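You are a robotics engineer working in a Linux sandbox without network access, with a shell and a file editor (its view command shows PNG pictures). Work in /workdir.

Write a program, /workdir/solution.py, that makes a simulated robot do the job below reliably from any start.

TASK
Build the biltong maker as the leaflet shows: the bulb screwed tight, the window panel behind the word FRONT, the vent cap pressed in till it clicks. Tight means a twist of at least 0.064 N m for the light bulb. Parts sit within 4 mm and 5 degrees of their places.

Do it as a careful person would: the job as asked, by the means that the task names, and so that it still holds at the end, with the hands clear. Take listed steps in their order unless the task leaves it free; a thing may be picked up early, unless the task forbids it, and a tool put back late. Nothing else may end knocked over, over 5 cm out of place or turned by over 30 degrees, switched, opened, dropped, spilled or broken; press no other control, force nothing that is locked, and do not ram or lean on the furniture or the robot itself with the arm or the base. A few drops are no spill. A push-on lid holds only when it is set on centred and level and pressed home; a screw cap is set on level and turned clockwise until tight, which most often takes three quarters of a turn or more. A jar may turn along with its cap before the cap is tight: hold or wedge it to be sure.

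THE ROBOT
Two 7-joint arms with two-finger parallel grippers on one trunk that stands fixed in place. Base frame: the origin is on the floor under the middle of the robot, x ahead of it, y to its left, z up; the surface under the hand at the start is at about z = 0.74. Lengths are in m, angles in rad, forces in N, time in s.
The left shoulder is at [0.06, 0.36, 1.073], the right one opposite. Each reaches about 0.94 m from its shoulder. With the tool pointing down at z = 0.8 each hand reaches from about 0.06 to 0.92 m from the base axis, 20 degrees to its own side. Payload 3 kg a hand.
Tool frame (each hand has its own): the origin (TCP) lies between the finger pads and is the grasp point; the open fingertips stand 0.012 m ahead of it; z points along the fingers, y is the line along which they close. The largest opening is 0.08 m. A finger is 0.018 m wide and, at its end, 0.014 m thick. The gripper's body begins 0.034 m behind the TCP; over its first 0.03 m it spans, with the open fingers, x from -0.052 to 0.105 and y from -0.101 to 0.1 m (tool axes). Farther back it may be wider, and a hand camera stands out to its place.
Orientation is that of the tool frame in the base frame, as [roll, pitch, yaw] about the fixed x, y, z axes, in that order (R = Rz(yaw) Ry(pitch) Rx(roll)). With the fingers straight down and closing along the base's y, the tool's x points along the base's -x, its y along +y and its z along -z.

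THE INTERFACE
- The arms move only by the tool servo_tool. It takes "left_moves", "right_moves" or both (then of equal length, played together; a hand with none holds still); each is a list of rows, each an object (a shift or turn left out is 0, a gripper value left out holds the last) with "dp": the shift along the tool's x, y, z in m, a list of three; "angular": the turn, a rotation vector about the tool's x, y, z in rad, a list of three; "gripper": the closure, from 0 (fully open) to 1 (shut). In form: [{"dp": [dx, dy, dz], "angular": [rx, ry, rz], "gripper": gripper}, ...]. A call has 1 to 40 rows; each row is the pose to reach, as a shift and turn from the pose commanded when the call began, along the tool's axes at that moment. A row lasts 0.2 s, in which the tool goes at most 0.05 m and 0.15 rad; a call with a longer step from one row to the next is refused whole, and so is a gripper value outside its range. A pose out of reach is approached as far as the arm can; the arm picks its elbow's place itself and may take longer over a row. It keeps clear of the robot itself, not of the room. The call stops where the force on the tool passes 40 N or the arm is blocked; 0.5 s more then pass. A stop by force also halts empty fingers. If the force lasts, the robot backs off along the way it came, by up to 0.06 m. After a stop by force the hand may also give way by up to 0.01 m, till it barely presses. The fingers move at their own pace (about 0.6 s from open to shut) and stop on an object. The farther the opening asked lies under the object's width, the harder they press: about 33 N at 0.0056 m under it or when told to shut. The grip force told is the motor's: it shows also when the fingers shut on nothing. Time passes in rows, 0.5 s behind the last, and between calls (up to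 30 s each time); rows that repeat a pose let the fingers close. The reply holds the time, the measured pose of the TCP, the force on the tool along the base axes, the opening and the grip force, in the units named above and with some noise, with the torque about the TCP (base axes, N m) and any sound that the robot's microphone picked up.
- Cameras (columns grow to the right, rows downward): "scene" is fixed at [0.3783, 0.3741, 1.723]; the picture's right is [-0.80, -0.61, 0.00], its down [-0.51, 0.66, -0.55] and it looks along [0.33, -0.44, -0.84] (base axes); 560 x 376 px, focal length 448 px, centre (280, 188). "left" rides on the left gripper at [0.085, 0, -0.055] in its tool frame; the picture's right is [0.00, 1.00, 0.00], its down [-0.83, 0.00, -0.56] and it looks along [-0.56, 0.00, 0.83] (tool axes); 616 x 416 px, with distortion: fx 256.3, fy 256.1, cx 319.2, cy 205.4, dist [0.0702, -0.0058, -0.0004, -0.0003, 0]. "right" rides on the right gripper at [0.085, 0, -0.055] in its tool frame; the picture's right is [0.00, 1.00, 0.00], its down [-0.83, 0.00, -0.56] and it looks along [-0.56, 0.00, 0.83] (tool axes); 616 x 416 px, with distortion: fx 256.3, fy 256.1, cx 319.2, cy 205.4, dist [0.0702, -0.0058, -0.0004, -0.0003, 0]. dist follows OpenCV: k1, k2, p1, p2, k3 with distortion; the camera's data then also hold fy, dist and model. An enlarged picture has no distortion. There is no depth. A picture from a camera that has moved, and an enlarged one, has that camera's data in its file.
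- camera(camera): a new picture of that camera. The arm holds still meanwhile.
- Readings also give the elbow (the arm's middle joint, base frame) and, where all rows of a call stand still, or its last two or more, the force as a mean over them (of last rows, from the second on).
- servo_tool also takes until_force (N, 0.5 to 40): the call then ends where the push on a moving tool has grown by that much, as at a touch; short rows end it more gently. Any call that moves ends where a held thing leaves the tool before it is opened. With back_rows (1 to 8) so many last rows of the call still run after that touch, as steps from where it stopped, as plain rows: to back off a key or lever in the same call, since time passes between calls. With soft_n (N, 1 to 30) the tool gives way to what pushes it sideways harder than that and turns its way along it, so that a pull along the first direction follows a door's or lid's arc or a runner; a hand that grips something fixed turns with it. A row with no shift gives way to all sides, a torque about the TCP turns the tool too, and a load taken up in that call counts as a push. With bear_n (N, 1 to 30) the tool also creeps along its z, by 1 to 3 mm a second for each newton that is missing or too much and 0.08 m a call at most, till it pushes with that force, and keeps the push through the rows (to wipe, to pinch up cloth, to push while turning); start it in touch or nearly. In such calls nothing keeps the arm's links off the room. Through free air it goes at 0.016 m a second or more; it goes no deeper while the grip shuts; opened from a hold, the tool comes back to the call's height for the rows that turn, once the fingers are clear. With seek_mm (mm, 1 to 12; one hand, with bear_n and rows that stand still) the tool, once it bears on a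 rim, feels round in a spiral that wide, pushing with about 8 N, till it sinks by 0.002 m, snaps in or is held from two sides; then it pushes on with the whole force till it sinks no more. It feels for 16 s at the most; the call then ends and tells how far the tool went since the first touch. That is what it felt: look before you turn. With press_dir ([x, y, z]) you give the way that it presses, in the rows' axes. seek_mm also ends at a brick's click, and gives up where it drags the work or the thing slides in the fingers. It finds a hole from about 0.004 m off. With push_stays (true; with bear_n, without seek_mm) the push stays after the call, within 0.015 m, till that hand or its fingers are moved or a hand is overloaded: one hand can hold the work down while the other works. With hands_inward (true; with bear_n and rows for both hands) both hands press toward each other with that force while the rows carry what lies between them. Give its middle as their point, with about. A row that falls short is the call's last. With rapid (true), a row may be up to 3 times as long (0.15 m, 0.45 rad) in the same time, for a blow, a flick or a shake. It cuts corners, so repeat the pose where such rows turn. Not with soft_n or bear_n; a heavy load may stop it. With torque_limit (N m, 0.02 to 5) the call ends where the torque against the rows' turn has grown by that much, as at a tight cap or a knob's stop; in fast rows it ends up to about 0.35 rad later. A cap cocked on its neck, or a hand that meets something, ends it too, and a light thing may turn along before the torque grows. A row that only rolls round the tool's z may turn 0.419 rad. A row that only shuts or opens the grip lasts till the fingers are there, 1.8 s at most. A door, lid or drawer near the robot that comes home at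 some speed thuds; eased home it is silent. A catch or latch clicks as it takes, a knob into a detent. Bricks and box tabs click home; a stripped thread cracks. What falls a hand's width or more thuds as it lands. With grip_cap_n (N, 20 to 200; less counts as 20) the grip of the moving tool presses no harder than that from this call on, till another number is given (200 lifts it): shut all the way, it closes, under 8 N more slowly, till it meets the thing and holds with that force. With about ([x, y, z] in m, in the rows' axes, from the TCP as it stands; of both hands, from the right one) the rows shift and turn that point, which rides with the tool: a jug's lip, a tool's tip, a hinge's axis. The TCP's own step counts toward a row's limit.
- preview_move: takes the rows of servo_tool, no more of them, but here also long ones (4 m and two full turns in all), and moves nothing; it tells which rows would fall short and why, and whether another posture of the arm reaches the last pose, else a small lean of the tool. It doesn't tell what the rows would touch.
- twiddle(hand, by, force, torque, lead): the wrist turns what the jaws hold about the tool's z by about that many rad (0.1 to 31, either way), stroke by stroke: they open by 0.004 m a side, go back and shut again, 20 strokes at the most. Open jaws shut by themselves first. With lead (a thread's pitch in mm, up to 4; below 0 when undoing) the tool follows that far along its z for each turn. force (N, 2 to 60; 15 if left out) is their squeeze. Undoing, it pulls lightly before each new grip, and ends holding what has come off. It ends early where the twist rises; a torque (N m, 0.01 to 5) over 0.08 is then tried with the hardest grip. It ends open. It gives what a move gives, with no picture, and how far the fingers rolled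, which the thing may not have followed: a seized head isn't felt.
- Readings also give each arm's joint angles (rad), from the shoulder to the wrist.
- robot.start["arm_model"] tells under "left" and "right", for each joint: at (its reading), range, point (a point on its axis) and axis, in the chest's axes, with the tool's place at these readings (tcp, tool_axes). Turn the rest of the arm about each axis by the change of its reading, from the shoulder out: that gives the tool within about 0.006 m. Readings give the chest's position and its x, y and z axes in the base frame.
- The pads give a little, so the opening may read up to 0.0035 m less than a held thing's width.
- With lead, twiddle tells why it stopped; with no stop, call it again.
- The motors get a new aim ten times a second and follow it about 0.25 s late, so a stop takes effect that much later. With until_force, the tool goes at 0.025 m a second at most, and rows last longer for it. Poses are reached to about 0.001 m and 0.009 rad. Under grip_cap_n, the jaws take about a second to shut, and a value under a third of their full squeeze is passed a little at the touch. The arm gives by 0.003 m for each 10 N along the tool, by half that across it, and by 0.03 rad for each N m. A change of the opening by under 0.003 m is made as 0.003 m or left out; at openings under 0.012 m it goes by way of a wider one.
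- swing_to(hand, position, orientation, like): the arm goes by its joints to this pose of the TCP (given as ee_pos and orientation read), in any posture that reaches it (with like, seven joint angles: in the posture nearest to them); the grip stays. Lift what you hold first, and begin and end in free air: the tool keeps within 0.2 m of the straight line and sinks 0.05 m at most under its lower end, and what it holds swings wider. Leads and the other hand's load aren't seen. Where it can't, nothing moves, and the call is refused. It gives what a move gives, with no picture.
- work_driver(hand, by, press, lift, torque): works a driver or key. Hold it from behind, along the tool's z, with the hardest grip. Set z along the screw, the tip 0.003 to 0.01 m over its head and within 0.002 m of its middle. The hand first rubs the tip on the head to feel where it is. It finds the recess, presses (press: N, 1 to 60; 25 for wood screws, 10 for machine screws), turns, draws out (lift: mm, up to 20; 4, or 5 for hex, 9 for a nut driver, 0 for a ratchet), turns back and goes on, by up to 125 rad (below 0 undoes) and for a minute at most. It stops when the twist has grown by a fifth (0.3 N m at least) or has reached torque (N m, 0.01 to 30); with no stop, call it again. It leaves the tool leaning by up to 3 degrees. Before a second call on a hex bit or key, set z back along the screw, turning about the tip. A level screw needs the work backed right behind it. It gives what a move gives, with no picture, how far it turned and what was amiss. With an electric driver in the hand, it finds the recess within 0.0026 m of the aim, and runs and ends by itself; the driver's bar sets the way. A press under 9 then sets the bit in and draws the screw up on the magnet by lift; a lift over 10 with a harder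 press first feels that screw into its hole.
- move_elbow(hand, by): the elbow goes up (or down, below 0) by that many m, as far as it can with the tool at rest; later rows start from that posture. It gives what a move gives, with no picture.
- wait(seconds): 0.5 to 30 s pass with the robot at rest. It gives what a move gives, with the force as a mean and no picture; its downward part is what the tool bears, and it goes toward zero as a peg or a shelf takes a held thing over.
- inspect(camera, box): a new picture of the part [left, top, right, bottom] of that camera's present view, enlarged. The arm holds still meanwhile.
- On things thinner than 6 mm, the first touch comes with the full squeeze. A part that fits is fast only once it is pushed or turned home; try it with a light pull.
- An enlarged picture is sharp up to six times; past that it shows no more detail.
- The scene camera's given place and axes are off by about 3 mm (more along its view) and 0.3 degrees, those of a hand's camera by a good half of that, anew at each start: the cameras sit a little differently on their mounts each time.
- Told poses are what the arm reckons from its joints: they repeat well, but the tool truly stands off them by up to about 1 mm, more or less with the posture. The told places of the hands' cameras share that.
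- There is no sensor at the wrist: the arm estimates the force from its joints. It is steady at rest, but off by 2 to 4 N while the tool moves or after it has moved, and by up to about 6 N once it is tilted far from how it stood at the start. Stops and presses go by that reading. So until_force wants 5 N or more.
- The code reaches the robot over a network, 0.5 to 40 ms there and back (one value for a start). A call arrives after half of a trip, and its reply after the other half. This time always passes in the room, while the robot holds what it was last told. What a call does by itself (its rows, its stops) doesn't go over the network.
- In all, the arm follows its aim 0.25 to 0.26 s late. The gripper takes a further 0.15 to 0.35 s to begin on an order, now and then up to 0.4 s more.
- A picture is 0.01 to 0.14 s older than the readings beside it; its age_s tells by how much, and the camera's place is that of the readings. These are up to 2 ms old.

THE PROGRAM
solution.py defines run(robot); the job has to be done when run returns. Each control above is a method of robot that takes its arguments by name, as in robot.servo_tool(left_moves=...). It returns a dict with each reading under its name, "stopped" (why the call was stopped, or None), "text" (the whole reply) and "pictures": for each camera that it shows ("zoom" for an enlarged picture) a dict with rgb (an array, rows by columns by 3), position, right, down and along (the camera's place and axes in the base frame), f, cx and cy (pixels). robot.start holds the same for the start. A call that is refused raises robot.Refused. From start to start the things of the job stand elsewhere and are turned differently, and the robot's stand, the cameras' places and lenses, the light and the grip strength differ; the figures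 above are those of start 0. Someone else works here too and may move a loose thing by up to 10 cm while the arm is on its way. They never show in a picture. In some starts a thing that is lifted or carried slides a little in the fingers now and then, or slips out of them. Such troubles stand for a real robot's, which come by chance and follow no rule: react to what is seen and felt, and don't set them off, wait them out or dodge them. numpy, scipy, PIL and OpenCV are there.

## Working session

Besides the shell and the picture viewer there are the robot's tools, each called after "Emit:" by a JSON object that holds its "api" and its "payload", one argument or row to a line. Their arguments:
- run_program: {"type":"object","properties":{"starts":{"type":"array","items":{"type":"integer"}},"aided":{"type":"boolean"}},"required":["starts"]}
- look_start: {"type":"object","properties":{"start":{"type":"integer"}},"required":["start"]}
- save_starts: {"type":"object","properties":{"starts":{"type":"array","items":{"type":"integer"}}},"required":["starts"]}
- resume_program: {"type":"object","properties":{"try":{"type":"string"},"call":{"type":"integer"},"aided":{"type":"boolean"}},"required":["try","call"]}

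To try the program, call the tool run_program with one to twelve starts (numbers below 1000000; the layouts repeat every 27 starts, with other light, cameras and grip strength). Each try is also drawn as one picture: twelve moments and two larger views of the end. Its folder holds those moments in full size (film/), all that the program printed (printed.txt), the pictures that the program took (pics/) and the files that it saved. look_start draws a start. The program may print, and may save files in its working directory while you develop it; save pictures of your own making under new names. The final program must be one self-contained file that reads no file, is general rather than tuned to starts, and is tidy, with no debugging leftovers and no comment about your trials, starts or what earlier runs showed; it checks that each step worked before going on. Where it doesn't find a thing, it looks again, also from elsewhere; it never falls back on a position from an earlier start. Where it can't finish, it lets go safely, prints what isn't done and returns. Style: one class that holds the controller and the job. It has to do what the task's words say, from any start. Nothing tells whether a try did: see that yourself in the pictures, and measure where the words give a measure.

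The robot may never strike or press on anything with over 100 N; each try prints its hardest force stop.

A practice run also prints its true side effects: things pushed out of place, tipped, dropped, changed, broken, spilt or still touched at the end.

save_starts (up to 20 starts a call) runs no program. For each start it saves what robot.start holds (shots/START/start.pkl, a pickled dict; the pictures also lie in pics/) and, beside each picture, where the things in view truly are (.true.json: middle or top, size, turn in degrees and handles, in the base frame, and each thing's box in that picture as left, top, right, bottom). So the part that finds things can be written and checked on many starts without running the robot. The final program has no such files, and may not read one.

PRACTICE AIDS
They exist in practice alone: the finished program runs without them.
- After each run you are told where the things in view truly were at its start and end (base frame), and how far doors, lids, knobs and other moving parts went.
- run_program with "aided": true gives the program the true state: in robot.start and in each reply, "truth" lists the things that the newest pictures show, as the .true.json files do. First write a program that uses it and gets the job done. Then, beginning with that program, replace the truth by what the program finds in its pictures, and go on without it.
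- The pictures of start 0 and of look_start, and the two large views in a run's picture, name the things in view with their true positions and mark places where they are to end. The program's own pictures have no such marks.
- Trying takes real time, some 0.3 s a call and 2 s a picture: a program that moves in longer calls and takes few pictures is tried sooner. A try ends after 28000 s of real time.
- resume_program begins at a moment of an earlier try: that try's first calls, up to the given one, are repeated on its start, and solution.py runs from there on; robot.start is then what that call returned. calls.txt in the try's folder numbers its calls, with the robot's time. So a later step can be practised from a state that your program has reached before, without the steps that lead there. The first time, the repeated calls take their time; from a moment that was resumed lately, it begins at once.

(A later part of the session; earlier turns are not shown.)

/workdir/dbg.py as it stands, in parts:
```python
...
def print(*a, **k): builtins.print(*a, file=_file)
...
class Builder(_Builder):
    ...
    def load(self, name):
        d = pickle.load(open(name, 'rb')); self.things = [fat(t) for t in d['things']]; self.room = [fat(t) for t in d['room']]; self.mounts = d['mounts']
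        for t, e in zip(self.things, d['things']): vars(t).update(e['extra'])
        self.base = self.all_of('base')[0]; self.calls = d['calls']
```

```bash
cd /workdir && cat src/30_motion.py src/40_look.py
```

```text
def shortfall(value, enough):
    """A cost that is nothing at enough, one at zero and forbidding below zero."""
    return np.clip(1 - value / enough, 0, None) ** 2 + FORBIDDEN * (value < 0)


class Builder:
    """The robot's controller, what it knows of the table, and the steps of the job."""

    def __init__(self, robot):
        self.robot, self.now = robot, robot.start
        chest = np.array(self.now["chest position"])
        self.shoulders = {hand: chest + self.now["arm_model"][hand]["point"][0] for hand in HANDS}
        self.lenses = self.now["pictures"]
        self.mounts = {hand: np.eye(4) for hand in HANDS}
        self.held = dict.fromkeys(HANDS)
        self.room = [obstacle(np.eye(4), box((0.4, 2), 2, (0, TABLE)))]
        self.things = []
        self.base = None

    # Moving

    def call(self, name, **arguments):
        reply = getattr(self.robot, name)(**arguments)
        self.now = {**self.now, **reply}
        for hand, item in self.held.items():
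            if item:
                item.pose = self.pose(hand) @ inverse(item.pivot)
        return reply

    def pose(self, hand):
        return shift(*self.now[hand + "_ee_pos"]) @ turn("xyz", np.degrees(self.now[hand + "_orientation"]))

    def width(self, hand):
        return self.now[hand + "_width"]

    def others(self, *items):
        return [other for other in self.things if not any(other is item for item in items)]

    def arm(self, hand):
        """The hand and its arm where they are, as obstacles."""
        _, links = arm_links(hand, self.shoulders[hand], self.pose(hand)[None])
        return [obstacle(self.pose(hand), *hand_boxes(self.width(hand))),
                *(obstacle(poses[0], corners) for poses, corners in links)]

    def margins(self, hand, poses, width, things, load=None):
        """For each tool pose: the reach to spare, the arm's clearance, and that of fingers and load."""
        spare, links = arm_links(hand, self.shoulders[hand], poses)
        things, boxes = things + self.room, hand_boxes(width)
        body = [clearance(poses, boxes[:5], things)]
        body += [clearance(places, corners[None], things) for places, corners in links]
        tip = clearance(poses, boxes[5:], things)
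        if load:
            tip = np.minimum(tip, clearance(poses @ inverse(load.pivot), load.shape.boxes, things))
        return spare, np.min(body, axis=0), tip

    def follow(self, hand, path, width=None, **options):
        """Sends the tool through the poses, one to a row, and tells whether it got through."""
        grip = {} if width is None else {"gripper": float(np.clip(1 - width / OPEN, 0, 1))}
        for first in range(0, len(path), 40):
            steps = [untwist(inverse(self.pose(hand)) @ pose) for pose in path[first:first + 40]]
            rows = [{"dp": step[:3].tolist(), "angular": step[3:].tolist(), **grip} for step in steps]
            self.call("servo_tool", **{hand + "_moves": rows}, **options)
            self.check_hold(hand)
            if self.now["stopped"]:
                return False
        return True

    def check_hold(self, hand):
        item = self.held[hand]
        if item and self.width(hand) < 0.6 * item.gripped - 0.0002:
            self.held[hand], item.pivot = None, np.eye(4)
            raise RuntimeError(f"the {item.kind} slipped out of the fingers")

    def move(self, hand, *goals, step=None, **options):
        """Moves the tool straight from goal to goal."""
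        stops = [tool_angles(hand, pose) for pose in (self.pose(hand), *goals)]
        step = step or (0.022 if self.held[hand] else 0.038)
        return self.follow(hand, path_through(stops, step, ease=True), **options)

    def set_width(self, hand, width):
        closure = float(np.clip(1 - width / OPEN, 0, 1))
        self.call("servo_tool", **{hand + "_moves": [{"gripper": closure}, {}]})

    def route(self, hand, goal, things):
        """The poses to pass on a clear way to the goal, and how far it is from being clear."""
        start, end = tool_angles(hand, self.pose(hand)), tool_angles(hand, goal)
        ways = [[start, end]]
        for height, inward in product(np.arange(0.85, 1.33, 0.04), (1.2, 0.7, 0.62, 0.54)):
            rise = [np.r_[stop[:2], max(stop[2], height), stop[3:]] for stop in (start, end)]
            near = [np.r_[min(stop[0], inward), stop[1:]] for stop in rise]
            ways += [[start, near[0], end], [start, near[1], end], [start, *near, end],
                     [start, rise[0], *near, rise[1], end],
                     [start, rise[0], np.r_[near[0][:3], end[3:]], rise[1], end],
                     [start, rise[0], np.r_[near[1][:3], start[3:]], rise[1], end]]
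        distinct = {}
        for way in ways:
            way = [way[0], *(b for a, b in zip(way, way[1:]) if leg_length(a, b) > 1e-6)]
            distinct[np.round(way, 3).tobytes()] = way
        ways = sorted(distinct.values(), key=lambda way: sum(map(leg_length, way, way[1:])) + 0.04 * len(way))
        best = None
        for way in ways:
            path = np.concatenate([self.pose(hand)[None], path_through(way, 0.02)])
            ramp = 0.004 * np.arange(len(path)) - 0.003
            lack = 0
            margins = self.margins(hand, path, self.width(hand), things, self.held[hand])
            for values, enough in zip(margins, (0.012, 0.018, 0.018)):
                wanted = np.minimum(enough, np.minimum(values[0] + ramp, values[-1] + ramp[::-1]))
                lack = max(lack, (wanted - values).max())
            if best is None or lack < best[1]:
                best = tool_poses(np.array(way[1:] or way)), lack
            if lack <= 0:
                break
        return best

    def travel(self, hand, goal):
        """Takes the tool to the goal by a clear way, sending the other hand aside if need be."""
        other, things = OTHER[hand], self.others(self.held[hand])
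        goals, lack = self.route(hand, goal, things + ([] if self.parkable(other) else self.arm(other)))
        if self.parkable(other):
            stops = [tool_angles(hand, pose) for pose in (self.pose(hand), *goals)]
            margins = self.margins(hand, path_through(stops, 0.03), OPEN, self.arm(other), self.held[hand])
            alone = self.margins(hand, path_through(stops, 0.03), OPEN, [], self.held[hand])
            if any(((near < 0.04) & (near < far)).any() for near, far in zip(margins[1:], alone[1:])):
                self.park(other)
                goals, lack = self.route(hand, goal, things + self.arm(other))
        if lack > 0.012:
            raise RuntimeError(f"the {hand} hand finds no clear way")
        self.move(hand, *goals)
        miss = untwist(inverse(goal) @ self.pose(hand))
        if np.linalg.norm(miss[:3]) > 0.01 or np.linalg.norm(miss[3:]) > 0.08:
            raise RuntimeError(f"the {hand} hand fell short of its goal")

    def parkable(self, hand):
        return not self.held[hand] and np.linalg.norm(self.pose(hand)[:3, 3] - PARK[hand]) > 0.02

    def park(self, hand):
        goals, _ = self.route(hand, tool(PARK[hand]), self.things + self.arm(OTHER[hand]))
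        self.move(hand, *goals)

    # Looking

    def look(self, hand, points=None):
        """An enlarged picture of the points, or of nearly all that the hand's camera sees."""
        lens = self.lenses[hand]
        size = np.array(lens["rgb"].shape[1::-1])
        low, high = size * (0.1, 0), size * (0.9, 0.8)
        if points is not None:
            local = apply(inverse(self.pose(hand) @ CAMERA), points)
            spots = np.clip(local[:, :2] / np.maximum(local[:, 2:], 0.02), -1.3, 1.3)
            spots *= 1 + lens["dist"][0] * dot(spots, spots)[:, None]
            pixels = spots * lens["f"] + (lens["cx"], lens["cy"])
            low = np.clip(pixels.min(0) - 15, 0, size - 70)
            high = np.clip(pixels.max(0) + 15, low + 70, size)
        reply = self.call("inspect", camera=hand, box=[int(value) for value in (*low, *high)])
        hands = [self.arm(hand)[0], *self.arm(OTHER[hand])]
        view = make_view(reply["pictures"]["zoom"], hand, self.pose(hand), hands)
        view.camera = view.tool @ self.mounts[hand] @ view.lens
        return view

    def vantage(self, hand, points, azimuth, elevation, distance):
        """A free tool pose from which the camera sees the points, looking about the given way."""
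        focus = points.mean(0)
        options = np.array(list(product(azimuth + np.arange(-90, 91, 15), range(15, 76, 12),
                                        distance + np.array([-0.05, 0, 0.07, 0.15]), (0, 25, -25), (0, 15))))
        yaws, dips, distances, aside, raised = options.T
        yaws, dips = np.radians([np.r_[yaws, azimuth], np.r_[dips, elevation]])
        sights = np.c_[np.cos(yaws) * np.cos(dips), np.sin(yaws) * np.cos(dips), -np.sin(dips)]
        eyes = focus - sights[:-1] * distances[:, None]
        poses = tool_poses(np.c_[eyes, options[:, 0] + aside, 0 * aside, 56 - options[:, 1] + raised])
        poses = poses @ shift(*-CAMERA[:3, 3])
        cost = (angle_between(sights[:-1], sights[-1]) / 25 + 5 * np.abs(distances - distance)
                + np.abs(aside) / 100 + raised / 100)
        things = self.things + (self.arm(OTHER[hand]) if self.held[OTHER[hand]] else [])
        spare, body, tip = self.margins(hand, poses, OPEN, things)
        cost += shortfall(spare - 0.015, 0.03) + shortfall(np.minimum(body, tip) - 0.02, 0.028)
        cost += FORBIDDEN * (poses[:, 0, 3] < NEAREST)
        order = np.argsort(cost)[:40]
        for i in order:
            cost[i] += 4 * hidden(eyes[i], points, things, skin=0.002).mean()
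        best = order[cost[order].argmin()]
        return poses[best], cost[best]

    def observe(self, hand, points, azimuth, elevation, distance=0.3, frame=None):
        """Goes to see the points, and takes a picture of the frame's points or of these."""
        pose, cost = self.vantage(hand, points, azimuth, elevation, distance)
        if cost >= FORBIDDEN:
            raise RuntimeError(f"the {hand} hand finds no place to look from")
        self.travel(hand, pose)
        return self.look(hand, points if frame is None else frame)

    def refit(self, views, *loose, calibrate=False):
        """Fits things to the views, and tells whether all of them were found there."""
        items = [item for item, _ in loose]
        fit(views, loose, self.others(*items), self.mounts, calibrate)
        for hand, item in self.held.items():
            if item:
                item.pivot = inverse(item.pose) @ self.pose(hand)
        return all(item.quality > FOUND for item in items)

    def search(self, views, kind, region=WORKSPACE):
        """The best thing of a kind in the views that overlaps none of the known ones, or None."""
        height = TABLE + {"bulb": 0.004, "rod": 0.013}.get(kind, 0)
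        found = []
        for score, pose in scan(views, kind, height, region, {"rod": 10, "holder": 10}.get(kind, 3)):
            item = thing(kind, pose)
            if kind == "rod":
                pose[2, 3] = TABLE + (ROD_ON_REST if self.on_rest(pose) else ROD_RADIUS)
            if score < 0.7 or self.overlaps(item, 0.012):
                continue
            standing = self.in_slots(item, "window") if kind == "holder" else []
            fit(views, [(item, ROUGHLY)], self.things + standing, self.mounts)
            if item.quality > FOUND and not self.overlaps(item, 0.003):
                found.append((score ** 2 * item.quality, item))
        return max(found, key=lambda pair: pair[0])[1] if found else None

    def overlaps(self, item, depth):
        things = [other for other in self.things if (other.kind, item.kind) != ("rest", "rod")]
        return clearance(item.pose[None], item.shape.boxes, things)[0] < -min(depth, np.ptp(item.shape.skin, axis=0).min() / 3)

    def on_rest(self, pose):
        return any((np.abs(apply(inverse(rest.pose), pose[:3, 3])[:2]) < (0.045, 0.05)).all()
                   for rest in self.all_of("rest"))

    def all_of(self, *kinds):
        return [item for item in self.things if item.kind in kinds]

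    def in_slots(self, holder, kind):
        return [thing(kind, holder.pose @ shift(0, SLOT_PITCH * (slot - 1.5), GROOVE_FLOOR))
                for slot in range(4)]

    def overview(self, stations):
        """Pictures of the table from above, the hands at each pair of places in turn."""
        views = []
        for station in stations:
            for hand, (x, y) in station.items():
                self.travel(hand, tool((x, y, 1.23), tilt=-8))
                views.append(self.look(hand))
        return views

    def survey(self):
        """Finds all the parts, the holder, the rod rest and what stands round them."""
        for hand in HANDS:
            x, y, z = self.pose(hand)[:3, 3]
            self.move(hand, tool((max(x, 0.5), y, z + 0.02)), tool((max(x, 0.55), min(y, 0.3), 1.2)))
        views = self.overview([{"left": (0.6, 0.27), "right": (0.6, -0.4)}, {"right": (0.62, -0.1)}])
        for kind in ("base", "lid", "holder", "pan", "rest", "rod", "rod", "rod", "bulb", "cap"):
            item = self.search(views, kind)
            if not item:
                views += self.overview([{"right": (0.52, -0.3), "left": (0.55, 0.08)}])
                item = self.search(views, kind)
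            if not item:
                raise RuntimeError(f"no {kind} is to be seen")
            self.things.append(item)
            if kind == "base":
                self.base = item
                self.find_room(views)
            elif kind == "holder":
                self.things += self.in_slots(item, "window")
        self.room.append(obstacle(self.all_of("bulb")[0].pose, *disc_boxes(0.02, (-0.004, 0.02))))
        self.calibrate(views)
        self.find_panels(views)

    def find_room(self, views):
        """Takes what lies left of the table's edge, and the paper behind the base, as tall obstacles."""
        xs, ys = np.arange(0.5, 1.2, 0.005), np.arange(-0.8, 0.9, 0.005)
        grid = np.dstack(np.meshgrid(xs, ys, indexing="ij"))
        table = plan_view(views, "table", TABLE, grid)[xs < 0.8] > 0.6
        boxes = [box((-1, 2), (ys[table.mean(0) > 0.3].max(), 2), (0, 2))]
        paper = (plan_view(views, "plain", TABLE, grid) > 0.7).astype(np.uint8)
        paper = cv2.morphologyEx(paper, cv2.MORPH_OPEN, np.ones((2, 10), np.uint8))
        x, y, _ = self.base.pose[:3, 3]
        for left in np.arange(y + 0.1, y - 0.6, -0.1):
            rows = paper[:, (ys <= left) & (ys > left - 0.1)].any(1) & (xs > x + 0.12)
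            if rows.any():
                foot = xs[rows.argmax()]
                boxes += [box((foot + lean, 2), (left - 0.1, left), (0, TABLE + height))
                          for lean, height in ((0, 0.1), (0.02, 0.2), (0.04, 0.28))]
        self.room.append(obstacle(np.eye(4), *boxes))

    def calibrate(self, views):
        """Looks at the base from several sides to learn how the cameras sit, and where FRONT is."""
        socket = apply(self.base.pose, [(0, 0, UPRIGHT_TOP - 0.03)])
        frame = apply(self.base.pose, self.base.shape.skin)
        close = []
        for hand in reversed(HANDS):
            for azimuth, elevation in ((15, 75), (80, 55), (0, 40)):
                close.append(self.observe(hand, socket, -SIDE[hand] * azimuth, elevation, 0.28, frame))
        if not self.refit(close + views, (self.base, ROUGHLY), calibrate=True):
            raise RuntimeError("the base is not where it was seen")
        face = np.array(list(product([-0.085], np.linspace(-0.06, 0.06, 120), np.linspace(0.01, 0.026, 12))))
        light = sample(close[-1].colour, project(close[-1], apply(self.base.pose, face))).mean(-1)
        if (light < np.percentile(light, 70) - 0.35).mean() < 0.05:
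            self.base.pose = self.base.pose @ turn("z", 180)

    def find_panels(self, views):
        """Tells which panel stands in each slot of the holder, and how."""
        holder = self.all_of("holder")[0]
        frame = apply(holder.pose, box_skin(box(0.123, 0.1, (0, BOX_TOP)), 1))
        tops = apply(holder.pose, box_skin(box((-0.1, 0), 0.08, (0.15, BOX_TOP)), 1))
        views = views + [self.observe("left", tops, heading(holder.pose) + aside, 45, 0.33, frame)
                         for aside in (-20, 10)]
        self.refit(views, (holder, ROUGHLY))
        self.things = self.others(*self.all_of("window"))
        panels = self.in_slots(holder, "window")
        for slot, blank in enumerate(panels):
            options = [thing("window", blank.pose), thing("gauze", blank.pose),
                       thing("gauze", blank.pose @ turn("z", 180))]
            for option in options:
                fit(views, [(option, STANDING)], self.things + panels[:slot] + panels[slot + 1:], self.mounts)
            panels[slot] = max(options, key=lambda option: option.quality)
        wide = [panel for panel in panels if panel.kind == "window"]
        if len(wide) != 2:
            raise RuntimeError("the holder doesn't hold two wide and two gauze panels")
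        edge = dots(0.1, (0, 0), PANEL_HEIGHT, 0.01)
        green = colour_map(views[-1], "green")
        max(wide, key=lambda panel: sample(green, project(views[-1], apply(panel.pose, edge))).mean()).kind = "back"
        self.things += panels
```

```bash
cd /workdir && cat dbg.py off.py viz.py e6.py
```

```text
# ---- development only ----
import pickle, os, time, traceback
import builtins, sys
_file = open('log.txt', 'w', buffering=1)
def print(*a, **k): builtins.print(*a, file=_file)
def say(*a): builtins.print(*a); print(*a)
def oops():
    print(traceback.format_exc()); builtins.print(traceback.format_exc().strip().split('\n')[-1])
_log = {'n': 0, 'pics': 0}
def show(it):
    e = Rotation.from_matrix(it.pose[:3, :3]).as_euler('ZYX', degrees=True)
    return f"{it.kind} {np.round(it.pose[:3,3],4)} ypr {np.round(e,2)} q {it.quality:.2f}"
def mm(T):
    v = untwist(T); return f"{np.round(v[:3]*1e3,1)}mm {np.round(np.degrees(v[3:]),2)}deg"
def overlay(view, items, others):
    im = np.clip(np.exp(view.colour) - 8, 0, 255).astype('u1'); eye = view.camera[:3, 3]
    for k, it in enumerate(items):
        lines = apply(it.pose, lines_of(it, eye))
        if not len(lines): continue
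        hid = hidden(eye, lines.mean(1), [*items, *others, *view.hands]) | (apply(inverse(view.camera), lines.mean(1))[:, 2] < 0.03)
        a = lines[:, 0] * .7 + lines[:, 1] * .3; b = lines[:, 0] * .3 + lines[:, 1] * .7
        for p, q in zip(project(view, a)[~hid], project(view, b)[~hid]):
            f = lambda x: tuple(np.clip(np.round(x * 16), -1e6, 1e6).astype(int).tolist())
            cv2.line(im, f(p), f(q), [(255,0,0),(0,255,0),(255,0,255),(255,255,0),(0,255,255)][k % 5], 1, cv2.LINE_AA, 4)
    return im
def slim(it):
    return dict(kind=it.kind, pose=it.pose.copy(), pivot=getattr(it, 'pivot', None), boxes=it.shape.boxes if it.kind == 'obstacle' else None)
def fat(d):
    if d['kind'] == 'obstacle': return obstacle(d['pose'], *d['boxes'])
    it = thing(d['kind'], d['pose'].copy()); it.pivot = d['pivot'].copy(); return it
_Builder = Builder
class Builder(_Builder):
    def call(self, name, **a):
        r = super().call(name, **a); self.calls = getattr(self, 'calls', 0) + 1
        extra = [l for l in r['text'].split('\n') if l.strip() and not l.startswith(('t:', 'left_', 'right_', 'chest', 'left joints', 'right joints', 'stopped in'))]
        if name != 'inspect' and (r['stopped'] or extra):
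            h = a.get('hand') or ('left' if 'left_moves' in a else 'right')
            print(f'   [{self.calls}] {name} {h}: STOP={r["stopped"]} F={r[h+"_contact_force"]} w={r[h+"_width"]}', extra)
        for t in r.get('truth', []): self.__dict__.setdefault('truth', {})[t['name'] + (str(np.round(t['centre'], 2)) if t['name'][:4] in ('gauz', 'hang') else '')] = t
        return r
    def look(self, hand, points=None):
        v = super().look(hand, points); _log['pics'] += 1; v.n = _log['pics']; return v
    def travel(self, hand, goal):
        t = time.process_time(); super().travel(hand, goal)
        print(f'  [{self.calls}] t={self.now["t"]:.0f} travel {hand} {np.round(tool_angles(hand, goal), 2)} miss {mm(inverse(goal) @ self.pose(hand))} cpu {time.process_time()-t:.1f}')
    def route(self, hand, goal, things):
        r = super().route(hand, goal, things)
        if r[1] > 0: print('   route lack', hand, round(r[1], 4), np.round(tool_angles(hand, self.pose(hand)), 2), '->', np.round(tool_angles(hand, goal), 2))
        return r
    def refit(self, views, *loose, **k):
        _log['n'] += 1; n = _log['n']; items = [i for i, _ in loose]; before = [i.pose.copy() for i in items]
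        os.makedirs('fits', exist_ok=True)
        pickle.dump(dict(views=[{**{a: b for a, b in vars(v).items() if a not in ('colour', 'free', 'hands')}, 'hands': [slim(h) for h in v.hands]} for v in views],
                         loose=[(slim(i), s) for i, s in loose], fixed=[slim(o) for o in self.others(*items)], mounts=dict(self.mounts)), open(f'fits/{n:03d}.pkl', 'wb'))
        ok = super().refit(views, *loose, **k)
        for i, b in zip(items, before): print(f'  [{self.calls}] fit{n} {show(i)} moved {mm(inverse(b) @ i.pose)}')
        ims = [overlay(v, items, self.others(*items)) for v in views[-3:]]; h = min(i.shape[0] for i in ims)
        cv2.imwrite(f'fits/{n:03d}.jpg', np.hstack([i[:h] for i in ims])[..., ::-1], [1, 88])
        return ok
    def dump(self, name='state.pkl'):
        pickle.dump(dict(things=[{**slim(t), 'extra': {k: v for k, v in vars(t).items() if k not in ('shape', 'pose', 'pivot', 'kind')}} for t in self.things], room=[slim(t) for t in self.room], mounts=self.mounts,
                         start={k: v for k, v in self.now.items() if k != 'pictures'}, calls=self.calls), open(name, 'wb'))
    def load(self, name):
        d = pickle.load(open(name, 'rb')); self.things = [fat(t) for t in d['things']]; self.room = [fat(t) for t in d['room']]; self.mounts = d['mounts']
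        for t, e in zip(self.things, d['things']): vars(t).update(e['extra'])
        self.base = self.all_of('base')[0]; self.calls = d['calls']
"offline helpers: a Builder on a kinematic fake robot"
import sys,pickle,os,glob
sys.path.insert(0,'/workdir')
src=open('/workdir/lib.py').read()+open('/workdir/dbg.py').read().replace("open('log.txt', 'w', buffering=1)","sys.stdout")
exec(compile(src,'sol','exec'),globals())
class Fake:
    Refused=ValueError
    def __init__(s,start):
        s.start=dict(start);s.now=dict(start);s.now['text']='';s.now['stopped']=None;s.paths=[]
    def T(s,h): return shift(*s.now[h+'_ee_pos'])@turn('xyz',np.degrees(s.now[h+'_orientation']))
    def put(s,h,T):
        s.now[h+'_ee_pos']=T[:3,3].tolist();s.now[h+'_orientation']=Rotation.from_matrix(T[:3,:3]).as_euler('xyz').tolist()
    def servo_tool(s,left_moves=None,right_moves=None,**k):
        for h,rows in(('left',left_moves),('right',right_moves)):
            if not rows: continue
            assert len(rows)<=40
            A=s.T(h);prev=np.eye(4)
            for r in rows:
                D=twist(np.r_[r.get('dp',[0,0,0]),r.get('angular',[0,0,0])]);e=untwist(inverse(prev)@D);prev=D
                assert np.linalg.norm(e[:3])<=0.05 and np.linalg.norm(e[3:])<=0.15,e
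                if 'gripper' in r: s.now[h+'_width']=0.08*(1-r['gripper'])
            s.put(h,A@D);s.now['t']+=0.2*len(rows)+0.5
        return dict(s.now)
def offline(path):
    d=pickle.load(open(path,'rb'));st=dict(d['start']);st['pictures']=pickle.load(open('/workdir/shots/0/start.pkl','rb'))['pictures']
    b=Builder(Fake(st));b.load(path);return b
def last(s): return sorted(glob.glob(f'/workdir/runs/*_start{s}'))[-1]
import numpy as np,cv2,pickle
import lib as L
def rgb(view): return np.clip(np.exp(view.colour)-8,0,255).astype('u1')
def overlay(view,items,others=(),scale=2,img=None):
    im=cv2.resize(rgb(view) if img is None else img,None,fx=scale,fy=scale,interpolation=cv2.INTER_CUBIC)
    eye=view.camera[:3,3]
    for k,it in enumerate(items):
        lines=L.apply(it.pose,L.lines_of(it,eye))
        if not len(lines): continue
        hid=L.hidden(eye,lines.mean(1),[*items,*others,*view.hands])
        hid|=L.apply(L.inverse(view.camera),lines.mean(1))[:,2]<0.03
        a=lines[:,0]*.75+lines[:,1]*.25;b=lines[:,0]*.25+lines[:,1]*.75
        for p,q in zip(L.project(view,a)[~hid],L.project(view,b)[~hid]):
            f=lambda x:tuple(np.clip(np.round(((x+.5)*scale-.5)*16),-1e6,1e6).astype(int).tolist())
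            cv2.line(im,f(p),f(q),[(255,0,0),(0,255,0),(255,0,255),(255,255,0),(0,255,255)][k%5],1,cv2.LINE_AA,4)
    return im
def sheet(out,ims,cols=2):
    h=max(i.shape[0] for i in ims);w=max(i.shape[1] for i in ims)
    S=np.zeros((h*((len(ims)+cols-1)//cols),w*cols,3),'u1')
    for k,i in enumerate(ims): S[(k//cols)*h:(k//cols)*h+i.shape[0],(k%cols)*w:(k%cols)*w+i.shape[1]]=i
    cv2.imwrite(out,S[...,::-1])
def view_of(p,hand,T=None):
    cam=np.eye(4);cam[:3]=np.array([p[k] for k in("right","down","along","position")]).T
    if T is None: T=cam@L.inverse(L.CAMERA)
    from types import SimpleNamespace as N
    return L.make_view(p,hand,T,[L.obstacle(T,*L.hand_boxes(0.08))])
def show(it):
    v=L.untwist(it.pose);e=L.Rotation.from_matrix(it.pose[:3,:3]).as_euler('ZYX',degrees=True)
    return f"{it.kind} {np.round(v[:3],4)} ypr {np.round(e,2)} q {getattr(it,'quality',0):.2f}"
def residuals(views,item,others=(),reach=0.003):
    "per straight model edge: the shift (mm, item frame) that the pictures ask for"
    from collections import defaultdict
    G=defaultdict(list)
    for v in views:
        t=L.trace(v,item,others,reach)
        if t is None: continue
        P=L.apply(L.inverse(item.pose),t.points);g=t.gradients@item.pose[:3,:3]
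        pcs=item.shape.pieces;mid=pcs.mean(1)
        for p,gg,o,s in zip(P,g,t.offsets,t.strength):
            if not len(mid): continue
            k=np.linalg.norm(mid-p,axis=1).argmin();d=pcs[k,1]-pcs[k,0]
            if np.linalg.norm(mid[k]-p)>1e-5 or (np.abs(d)>1e-7).sum()>1: continue
            ax=np.abs(d).argmax();key=('xyz'[ax],)+tuple(np.round(np.delete(p,ax),4).tolist())
            w=s/(1+(o/0.002)**2);j=w.argmax()
            if s[j]>0.35: G[key].append((np.delete(gg,ax),o[j]))
    for k in sorted(G):
        A=np.array([a for a,b in G[k]]);b=np.array([b for a,b in G[k]]);w=np.ones(len(b))
        if len(b)<4: continue
        for _ in range(6):
            x=np.linalg.solve((A.T*w)@A+0.05*np.eye(2),(A.T*w)@b);w=1/(1+((b-A@x)/0.0004)**2)
        ev=np.linalg.eigvalsh(A.T@A/len(A))
        print(k,'n',len(b),'shift',np.round(x*1e3,2),'mean|g|',np.round(np.abs(A).mean(0),2),'cond %.2f'%ev[0])
def run(robot):
    b=Builder(robot)
    try:
        b.survey()
    except Exception: oops()
    for t in b.things: print(show(t))
    for h in HANDS: print(h, mm(inverse(CAMERA)@b.mounts[h]@CAMERA))
    print(np.round(b.room[-2].shape.boxes[:,0,:2],3).tolist())
    b.dump()
```

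View /workdir/start0/pics/000_scene.png

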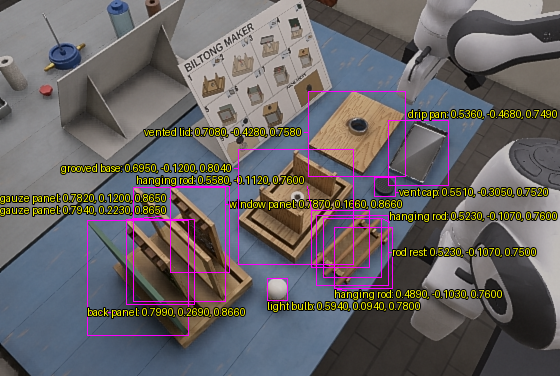

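```bash
cd /workdir && ls runs runs/012_start27 runs/012_start27/* | head -100; cat runs/012_start27/log.txt; ls w | head -80; cat shots/0/pics/000_scene.true.json | head -c 4000
```

```text
runs/012_start27/calls.txt
runs/012_start27/film.png
runs/012_start27/log.txt
runs/012_start27/printed.txt
runs/012_start27/solution.py
runs/012_start27/state.pkl

runs:
002_start1
004_start0
005_start0
006_start0
007_start0
008_start0
009_start27
009_start28
009_start31
009_start33
009_start34
009_start36
010_start27
010_start33
010_start53
011_start33
012_start27
012_start33
012_start42
012_start53

runs/012_start27:
calls.txt
film
film.png
fits
log.txt
pics
printed.txt
solution.py
state.pkl

runs/012_start27/film:
00_0s.png
01_6s.png
02_6s.png
03_18s.png
04_25s.png
05_25s.png
06_32s.png
07_32s.png
08_39s.png
09_45s.png
10_45s.png
11_45s.png

runs/012_start27/fits:
001.jpg
001.pkl
002.jpg
002.pkl

runs/012_start27/pics:
000_left.json
000_left.png
000_right.json
000_right.png
000_scene.json
000_scene.png
005_zoom.json
005_zoom.png
007_zoom.json
007_zoom.png
009_zoom.json
009_zoom.png
012_zoom.json
012_zoom.png
014_zoom.json
014_zoom.png
017_zoom.json
017_zoom.png
021_zoom.json
021_zoom.png
023_zoom.json
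023_zoom.png
026_zoom.json
026_zoom.png
028_zoom.json
028_zoom.png
031_zoom.json
031_zoom.png
  [3] t=6 travel left [ 0.6   0.27  1.23  0.    0.   -8.  ] miss [-0.2  0.  -0.6]mm [0.02 0.08 0.09]deg cpu 0.0
  [5] t=8 travel right [ 0.6  -0.4   1.23  0.    0.   -8.  ] miss [ 0.  -0.4  0.5]mm [-0.09 -0.27 -0.02]deg cpu 0.0
  [7] t=10 travel right [ 0.62 -0.1   1.23  0.    0.   -8.  ] miss [-1.1 -0.2 -0.1]mm [ 0.06 -0.09  0.2 ]deg cpu 0.0
  [9] t=18 travel right [  0.69  -0.12   1.02  15.     0.   -19.  ] miss [1.1 0.4 0.7]mm [ 0.01  0.19 -0.1 ]deg cpu 0.0
  [11] t=21 travel right [ 0.68 -0.2   1.   80.    0.    5.  ] miss [0.6 0.6 0.3]mm [-0.09 -0.1  -0.02]deg cpu 0.0
  [13] t=25 travel right [ 0.58 -0.12  0.98  0.    0.   17.  ] miss [-0.2  0.3  0.1]mm [0.23 0.04 0.09]deg cpu 0.0
  [16] t=32 travel left [  0.66  -0.11   1.03 -15.     0.     8.  ] miss [-1.5 -0.5 -0.8]mm [-0.13 -0.08 -0.3 ]deg cpu 0.1
  [18] t=35 travel left [ 6.8e-01 -3.0e-02  1.0e+00 -8.0e+01  0.0e+00  5.0e+00] miss [0.6 0.3 0.1]mm [ 0.04 -0.39  0.19]deg cpu 0.0
  [20] t=39 travel left [ 0.58 -0.12  0.98  0.    0.   17.  ] miss [0.4 0.1 0.4]mm [-0.2   0.1   0.02]deg cpu 0.0
  [21] fit1 base [ 0.6949 -0.1199  0.7401] ypr [ 0.16 -0.04  0.02] q 0.51 moved [-0.7 -0.7 -0. ]mm [ 0.   -0.02 -0.07]deg
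  [22] t=43 travel left [  0.63   0.25   1.15 -26.47   0.     5.  ] miss [-0.3 -0.1 -0.3]mm [0.32 0.13 0.03]deg cpu 0.0
  [24] t=45 travel left [0.62 0.19 1.15 3.53 0.   5.  ] miss [-0.4 -0.5  0.8]mm [-0.32  0.02  0.06]deg cpu 0.0
  [25] fit2 holder [0.7883 0.188  0.7403] ypr [-6.63 -0.    0.02] q 0.56 moved [-0.8 -1.1  0.1]mm [ 0.01 -0.   -0.16]deg
base [ 0.6949 -0.1199  0.7401] ypr [ 0.16 -0.04  0.02] q 0.51
lid [ 0.7092 -0.4277  0.7406] ypr [ 3.27 -0.01 -0.  ] q 0.55
holder [0.7883 0.188  0.7403] ypr [-6.63 -0.    0.02] q 0.56
pan [ 0.5374 -0.4701  0.7402] ypr [ 6.73 -0.    0.  ] q 0.42
rest [ 0.5159 -0.1062  0.7401] ypr [-6.88  0.    0.  ] q 0.52
rod [ 0.4891 -0.1048  0.7602] ypr [-6.89 -0.    0.  ] q 0.44
rod [ 0.5576 -0.1128  0.7601] ypr [-7.02 -0.    0.  ] q 0.35
rod [ 0.522  -0.1079  0.7602] ypr [-7.5 -0.   0. ] q 0.32
bulb [0.5943 0.0941 0.7441] ypr [-0.  0. -0.] q 0.62
cap [ 0.5528 -0.3052  0.7401] ypr [-0.07  0.    0.  ] q 0.47
gauze [0.7801 0.1108 0.7477] ypr [-6.7   0.02 -1.74] q 0.49
window [0.7858 0.1618 0.7478] ypr [-6.65  0.05 -1.75] q 0.54
gauze [0.7918 0.2138 0.748 ] ypr [-6.67  0.01 -1.78] q 0.50
back [0.7976 0.2655 0.7477] ypr [-6.46  0.04 -1.64] q 0.47
left [-0.2  0.6 -4.3]mm [0.16 0.08 0.02]deg
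right [0.5 0.3 0.6]mm [ 0.14 -0.13  0.09]deg
[[-1.0, 0.525], [0.915, -0.119], [0.935, -0.119], [0.955, -0.119], [0.905, -0.219], [0.925, -0.219], [0.945, -0.219], [0.895, -0.319], [0.915, -0.319], [0.935, -0.319], [0.885, -0.419], [0.905, -0.419], [0.925, -0.419], [0.88, -0.519], [0.9, -0.519], [0.92, -0.519], [0.88, -0.619], [0.9, -0.619], [0.92, -0.619], [1.145, -0.719], [1.165, -0.719], [1.185, -0.719]]
a.png
b.png
col.py
ov27_0.png
ov27_1.png
ov27_2.png
ov27_3.png
ov33_0.png
ov33_1.png
ov33_2.png
ov33_3.png
ov34_0.png
ov34_1.png
ov34_2.png
ov34_3.png
t1.py
t2.py
t3.py
t4.py
t5.py
{"time_s": 0.0, "things": [{"name": "back panel", "centre": [0.799, 0.269, 0.866], "size": [0.223, 0.009, 0.235], "yaw": -7.0, "tilt": 2, "foot_top_z": [0.748, 0.983], "box": [87, 220, 188, 335]}, {"name": "window panel", "centre": [0.787, 0.166, 0.866], "size": [0.223, 0.009, 0.235], "yaw": -7.0, "tilt": 2, "foot_top_z": [0.748, 0.983], "box": [133, 187, 225, 301]}, {"name": "gauze panel", "centre": [0.794, 0.223, 0.865], "size": [0.124, 0.02, 0.235], "yaw": -7.0, "tilt": 2, "foot_top_z": [0.748, 0.983], "box": [126, 219, 194, 304]}, {"name": "gauze panel", "centre": [0.782, 0.12, 0.865], "size": [0.124, 0.02, 0.235], "yaw": -7.0, "tilt": 2, "foot_top_z": [0.748, 0.983], "box": [170, 186, 229, 272]}, {"name": "drip pan", "centre": [0.536, -0.468, 0.749], "size": [0.2, 0.1, 0.018], "yaw": -83.0, "tilt": 0, "foot_top_z": [0.74, 0.758], "box": [388, 120, 448, 185]}, {"name": "hanging rod", "centre": [0.489, -0.103, 0.76], "size": [0.203, 0.012, 0.012], "yaw": -97.0, "tilt": 7, "foot_top_z": [0.753, 0.767], "box": [334, 227, 392, 288]}, {"name": "hanging rod", "centre": [0.523, -0.107, 0.76], "size": [0.203, 0.012, 0.012], "yaw": -97.0, "tilt": 7, "foot_top_z": [0.753, 0.767], "box": [323, 218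, 381, 277]}, {"name": "hanging rod", "centre": [0.558, -0.112, 0.76], "size": [0.203, 0.012, 0.012], "yaw": -97.0, "tilt": 7, "foot_top_z": [0.753, 0.767], "box": [311, 210, 369, 267]}, {"name": "vented lid", "centre": [0.708, -0.428, 0.758], "size": [0.25, 0.17, 0.036], "yaw": -87.0, "tilt": 0, "foot_top_z": [0.74, 0.776], "box": [308, 91, 405, 176]}, {"name": "light bulb", "centre": [0.594, 0.094, 0.78], "size": [0.045, 0.045, 0.072], "yaw": -79.0, "tilt": 0, "foot_top_z": [0.744, 0.816], "box": [267, 278, 287, 300]}, {"name": "vent cap", "centre": [0.551, -0.305, 0.752], "size": [0.052, 0.052, 0.024], "yaw": -87.0, "tilt": 0, "foot_top_z": [0.74, 0.764], "box": [374, 177, 395, 196]}, {"name": "grooved base", "centre": [0.695, -0.12, 0.804], "size": [0.25, 0.17, 0.128], "yaw": -90.0, "tilt": 0, "foot_top_z": [0.74, 0.868], "box": [238, 149, 353, 264]}, {"name": "rod rest", "centre": [0.523, -0.107, 0.75], "size": [0.152, 0.096, 0.02], "yaw": -97.0, "tilt": 0, "foot_top_z": [0.74, 0.76], "box": [316, 215, 388, 285]}]}
```

```bash
cd /workdir && cat > w/lay.py <<'E'
import json,glob,pickle,numpy as np
for s in range(27):
    T={}
    for f in glob.glob(f'shots/{s}/pics/*.true.json'):
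        for t in json.load(open(f))['things']:
            T[(t['name'],tuple(t['centre']))]=t
    def g(n): return sorted([t for k,t in T.items() if k[0]==n],key=lambda t:t['centre'][1])
    def f(t): return '%.2f,%.2f,%d'%(t['centre'][0],t['centre'][1],(t['yaw']+180)%180-90)
    st=pickle.load(open(f'shots/{s}/start.pkl','rb'))
    out=[f'{s:2d}']
    for n in ('grooved base','back panel','light bulb','drip pan','vented lid','vent cap','rod rest'):
        out.append(n.split()[-1][:4]+' '+(f(g(n)[0]) if g(n) else '?'))
    out.append('loose '+' '.join(f(t) for t in g('hanging rod') if t['centre'][2]<0.755))
    out.append(str(np.round(st['chest position'],3)))
    print(' | '.join(out))
E
python3 w/lay.py
```

```text
 0 | base 0.69,-0.12,0 | pane 0.80,0.27,83 | bulb 0.59,0.09,11 | pan 0.54,-0.47,7 | lid 0.71,-0.43,3 | cap 0.55,-0.30,3 | rest 0.52,-0.11,-7 | loose  | [-0.     0.     1.073]
 1 | base ? | pane 0.77,0.36,88 | bulb 0.57,0.24,-13 | pan 0.58,-0.28,-8 | lid 0.78,-0.29,-1 | cap 0.56,-0.12,20 | rest 0.57,0.04,-8 | loose  | [-0.    -0.     1.073]
 2 | base 0.69,-0.12,0 | pane 0.72,0.28,74 | bulb 0.49,0.04,-16 | pan 0.53,-0.43,-5 | lid 0.72,-0.45,-10 | cap 0.55,-0.28,-22 | rest 0.54,-0.10,4 | loose  | [-0.     0.     1.073]
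 3 | base 0.69,-0.12,0 | pane 0.65,0.29,-71 | bulb 0.48,0.08,-3 | pan 0.54,-0.42,-9 | lid 0.77,-0.49,-7 | cap 0.50,-0.27,-5 | rest 0.52,-0.11,1 | loose  | [-0.     0.     1.073]
 4 | base 0.69,-0.07,0 | pane 0.61,0.34,-75 | bulb 0.53,0.09,5 | pan 0.52,-0.37,6 | lid 0.72,-0.36,-13 | cap 0.49,-0.22,6 | rest 0.51,-0.08,-4 | loose 0.59,-0.01,1 | [0.    0.    1.073]
 5 | base 0.69,-0.12,0 | pane 0.68,0.26,-88 | bulb 0.49,0.05,-8 | pan 0.52,-0.43,5 | lid 0.71,-0.41,-2 | cap 0.56,-0.27,-11 | rest 0.53,-0.10,0 | loose 0.47,-0.15,-2 | [ 0.    -0.     1.073]
 6 | base 0.80,0.03,0 | pane 0.80,0.43,-74 | bulb 0.61,0.26,19 | pan 0.69,-0.32,-16 | lid 0.89,-0.29,-8 | cap 0.65,-0.12,-4 | rest 0.63,0.04,-1 | loose  | [-0.    -0.     1.073]
 7 | base 0.80,-0.07,0 | pane 0.83,0.32,84 | bulb 0.62,0.07,7 | pan 0.64,-0.38,1 | lid 0.84,-0.48,-90 | cap 0.59,-0.23,-10 | rest 0.64,-0.07,-2 | loose 0.58,-0.03,-7 | [-0.    -0.     1.073]
 8 | base 0.69,-0.02,0 | pane 0.74,0.33,-72 | bulb 0.52,0.16,2 | pan 0.57,-0.32,-4 | lid 0.75,-0.30,-8 | cap 0.49,-0.17,3 | rest 0.54,-0.02,-1 | loose 0.46,-0.00,-3 | [0.    0.    1.073]
 9 | base 0.80,-0.07,0 | pane 0.78,0.33,-81 | bulb 0.60,0.14,6 | pan 0.67,-0.40,12 | lid 0.85,-0.44,-1 | cap 0.65,-0.20,-8 | rest 0.64,-0.05,-3 | loose 0.56,-0.06,-8 | [-0.    -0.     1.073]
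10 | base ? | pane 0.76,0.29,84 | bulb 0.58,0.04,-11 | pan 0.67,-0.43,-3 | lid 0.85,-0.41,3 | cap 0.66,-0.28,4 | rest 0.63,-0.12,0 | loose 0.57,-0.26,-1 | [-0.     0.     1.073]
11 | base ? | pane 0.79,0.44,-72 | bulb 0.59,0.25,24 | pan 0.64,-0.29,-5 | lid 0.87,-0.25,-9 | cap 0.62,-0.13,-29 | rest ? | loose  | [ 0.    -0.     1.073]
12 | base ? | pane 0.77,0.39,-67 | bulb 0.55,0.18,-23 | pan 0.59,-0.33,-2 | lid 0.77,-0.33,-8 | cap 0.58,-0.17,12 | rest ? | loose 0.51,-0.07,5 | [-0.     0.     1.073]
13 | base 0.74,-0.07,0 | pane 0.83,0.29,78 | bulb 0.55,0.15,-9 | pan 0.58,-0.38,-5 | lid 0.80,-0.39,-27 | cap 0.58,-0.22,-16 | rest 0.58,-0.06,-9 | loose  | [ 0.    -0.     1.073]
14 | base 0.69,-0.02,0 | pane 0.80,0.38,67 | bulb 0.53,0.18,26 | pan 0.56,-0.33,4 | lid 0.73,-0.35,0 | cap 0.53,-0.17,-13 | rest 0.53,-0.02,0 | loose 0.59,0.01,1 | [ 0.    -0.     1.073]
15 | base 0.80,-0.12,0 | pane 0.79,0.25,-65 | bulb 0.62,0.06,5 | pan 0.64,-0.44,6 | lid 0.81,-0.42,0 | cap 0.62,-0.27,-90 | rest 0.63,-0.12,1 | loose  | [-0.     0.     1.073]
16 | base 0.74,-0.02,0 | pane 0.77,0.39,74 | bulb 0.54,0.14,-9 | pan 0.59,-0.36,11 | lid 0.80,-0.30,-12 | cap 0.60,-0.16,2 | rest 0.57,-0.02,-1 | loose  | [-0.    -0.     1.073]
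17 | base 0.69,0.03,0 | pane 0.73,0.39,73 | bulb 0.50,0.20,8 | pan 0.54,-0.31,0 | lid 0.73,-0.30,-9 | cap 0.55,-0.14,23 | rest 0.53,0.03,10 | loose  | [0.    0.    1.073]
18 | base 0.74,-0.07,0 | pane 0.68,0.34,-79 | bulb 0.54,0.10,7 | pan 0.59,-0.41,6 | lid 0.80,-0.37,-24 | cap 0.58,-0.23,33 | rest 0.57,-0.06,3 | loose  | [-0.    -0.     1.073]
19 | base 0.69,-0.02,0 | pane 0.66,0.39,80 | bulb 0.53,0.14,14 | pan 0.52,-0.33,-5 | lid 0.74,-0.35,-1 | cap 0.50,-0.17,10 | rest 0.52,-0.02,-2 | loose  | [-0.    -0.     1.073]
20 | base 0.69,-0.02,0 | pane 0.75,0.39,85 | bulb 0.55,0.23,-23 | pan 0.56,-0.36,11 | lid 0.75,-0.30,6 | cap 0.58,-0.20,-18 | rest 0.53,-0.02,9 | loose  | [-0.     0.     1.073]
21 | base 0.74,-0.02,0 | pane 0.79,0.35,-83 | bulb 0.57,0.21,2 | pan 0.59,-0.32,10 | lid 0.78,-0.36,7 | cap 0.61,-0.17,10 | rest 0.58,-0.00,3 | loose 0.50,-0.18,0 | [-0.     0.     1.073]
22 | base ? | pane 0.73,0.43,82 | bulb 0.55,0.19,0 | pan 0.54,-0.35,7 | lid 0.74,-0.24,-89 | cap 0.51,-0.14,11 | rest ? | loose  | [-0.    -0.     1.073]
23 | base 0.74,-0.02,0 | pane 0.77,0.32,82 | bulb 0.55,0.19,10 | pan 0.59,-0.36,16 | lid 0.79,-0.44,10 | cap 0.66,-0.19,-12 | rest 0.57,-0.01,3 | loose  | [0.    0.    1.073]
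24 | base ? | pane 0.74,0.21,87 | bulb 0.52,0.09,-18 | pan 0.57,-0.55,4 | lid 0.73,-0.39,0 | cap 0.53,-0.36,-17 | rest ? | loose  | [ 0.    -0.     1.073]
25 | base 0.74,-0.02,0 | pane 0.72,0.33,-80 | bulb 0.54,0.13,-7 | pan 0.58,-0.34,3 | lid 0.79,-0.34,-26 | cap 0.57,-0.17,-15 | rest 0.58,-0.02,1 | loose  | [-0.     0.     1.073]
26 | base 0.74,-0.12,0 | pane 0.84,0.22,83 | bulb 0.59,0.11,18 | pan 0.61,-0.46,70 | lid 0.82,-0.45,1 | cap 0.63,-0.33,2 | rest 0.56,-0.11,1 | loose  | [-0.    -0.     1.073]
```

```bash
cd /workdir && ls runs/005_start0/pics runs/006_start0/pics runs/008_start0/pics | tr '\n' ' '; cat sheet.py
```

```text
runs/005_start0/pics: 000_left.json 000_left.png 000_right.json 000_right.png 000_scene.json 000_scene.png 003_right.json 003_right.png 004_zoom.json 004_zoom.png 005_right.json 005_right.png 006_zoom.json 006_zoom.png 007_right.json 007_right.png 008_zoom.json 008_zoom.png 009_right.json 009_right.png 010_zoom.json 010_zoom.png 011_right.json 011_right.png 012_zoom.json 012_zoom.png 013_right.json 013_right.png 014_zoom.json 014_zoom.png 017_right.json 017_right.png 018_zoom.json 018_zoom.png 019_right.json 019_right.png 020_zoom.json 020_zoom.png 021_right.json 021_right.png 022_zoom.json 022_zoom.png 023_right.json 023_right.png 024_zoom.json 024_zoom.png 025_right.json 025_right.png 026_zoom.json 026_zoom.png 028_right.json 028_right.png 029_zoom.json 029_zoom.png 030_right.json 030_right.png 031_zoom.json 031_zoom.png 032_right.json 032_right.png 033_zoom.json 033_zoom.png 037_left.json 037_left.png 038_zoom.json 038_zoom.png 039_left.json 039_left.png 040_zoom.json 040_zoom.png 041_left.json 041_left.png 042_zoom.json 042_zoom.png 044_left.json 044_left.png 045_zoom.json 045_zoom.png 046_left.json 046_left.png 047_zoom.json 047_zoom.png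 051_left.json 051_left.png 052_zoom.json 052_zoom.png 056_right.json 056_right.png 057_zoom.json 057_zoom.png  runs/006_start0/pics: 000_left.json 000_left.png 000_right.json 000_right.png 000_scene.json 000_scene.png 011_right.json 011_right.png 012_zoom.json 012_zoom.png 015_right.json 015_right.png 016_zoom.json 016_zoom.png 032_left.json 032_left.png 033_zoom.json 033_zoom.png 035_left.json 035_left.png 036_zoom.json 036_zoom.png 046_right.json 046_right.png 047_zoom.json 047_zoom.png  runs/008_start0/pics: 000_left.json 000_left.png 000_right.json 000_right.png 000_scene.json 000_scene.png 006_left.json 006_left.png 007_zoom.json 007_zoom.png 010_left.json 010_left.png 011_zoom.json 011_zoom.png 013_left.json 013_left.png 014_zoom.json 014_zoom.png 017_right.json 017_right.png 018_zoom.json 018_zoom.png 052_left.json 052_left.png 053_zoom.json 053_zoom.png 056_left.json 056_left.png 058_left.json 058_left.png 059_left.json 059_left.png 060_zoom.json 060_zoom.png 063_left.json 063_left.png 066_left.json 066_left.png 069_left.json 069_left.png 073_left.json 073_left.png import sys
from PIL import Image
def sheet(out, files, cols=2, scale=1.0):
    ims=[Image.open(f).convert('RGB') for f in files]
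    if scale!=1: ims=[i.resize((int(i.width*scale),int(i.height*scale)),Image.LANCZOS) for i in ims]
    w=max(i.width for i in ims);h=max(i.height for i in ims)
    rows=(len(ims)+cols-1)//cols
    S=Image.new('RGB',(w*cols,h*rows))
    for k,i in enumerate(ims): S.paste(i,((k%cols)*w,(k//cols)*h))
    S.save(out)
if __name__=='__main__':
    sheet(sys.argv[1],sys.argv[4:],int(sys.argv[2]),float(sys.argv[3]))
```

```bash
cd /workdir && python3 sheet.py w/a.png 5 0.5 runs/005_start0/pics/*zoom.png && python3 -c "
from PIL import Image
print(Image.open('w/a.png').size)"
```

```text
(1540, 1040)
```

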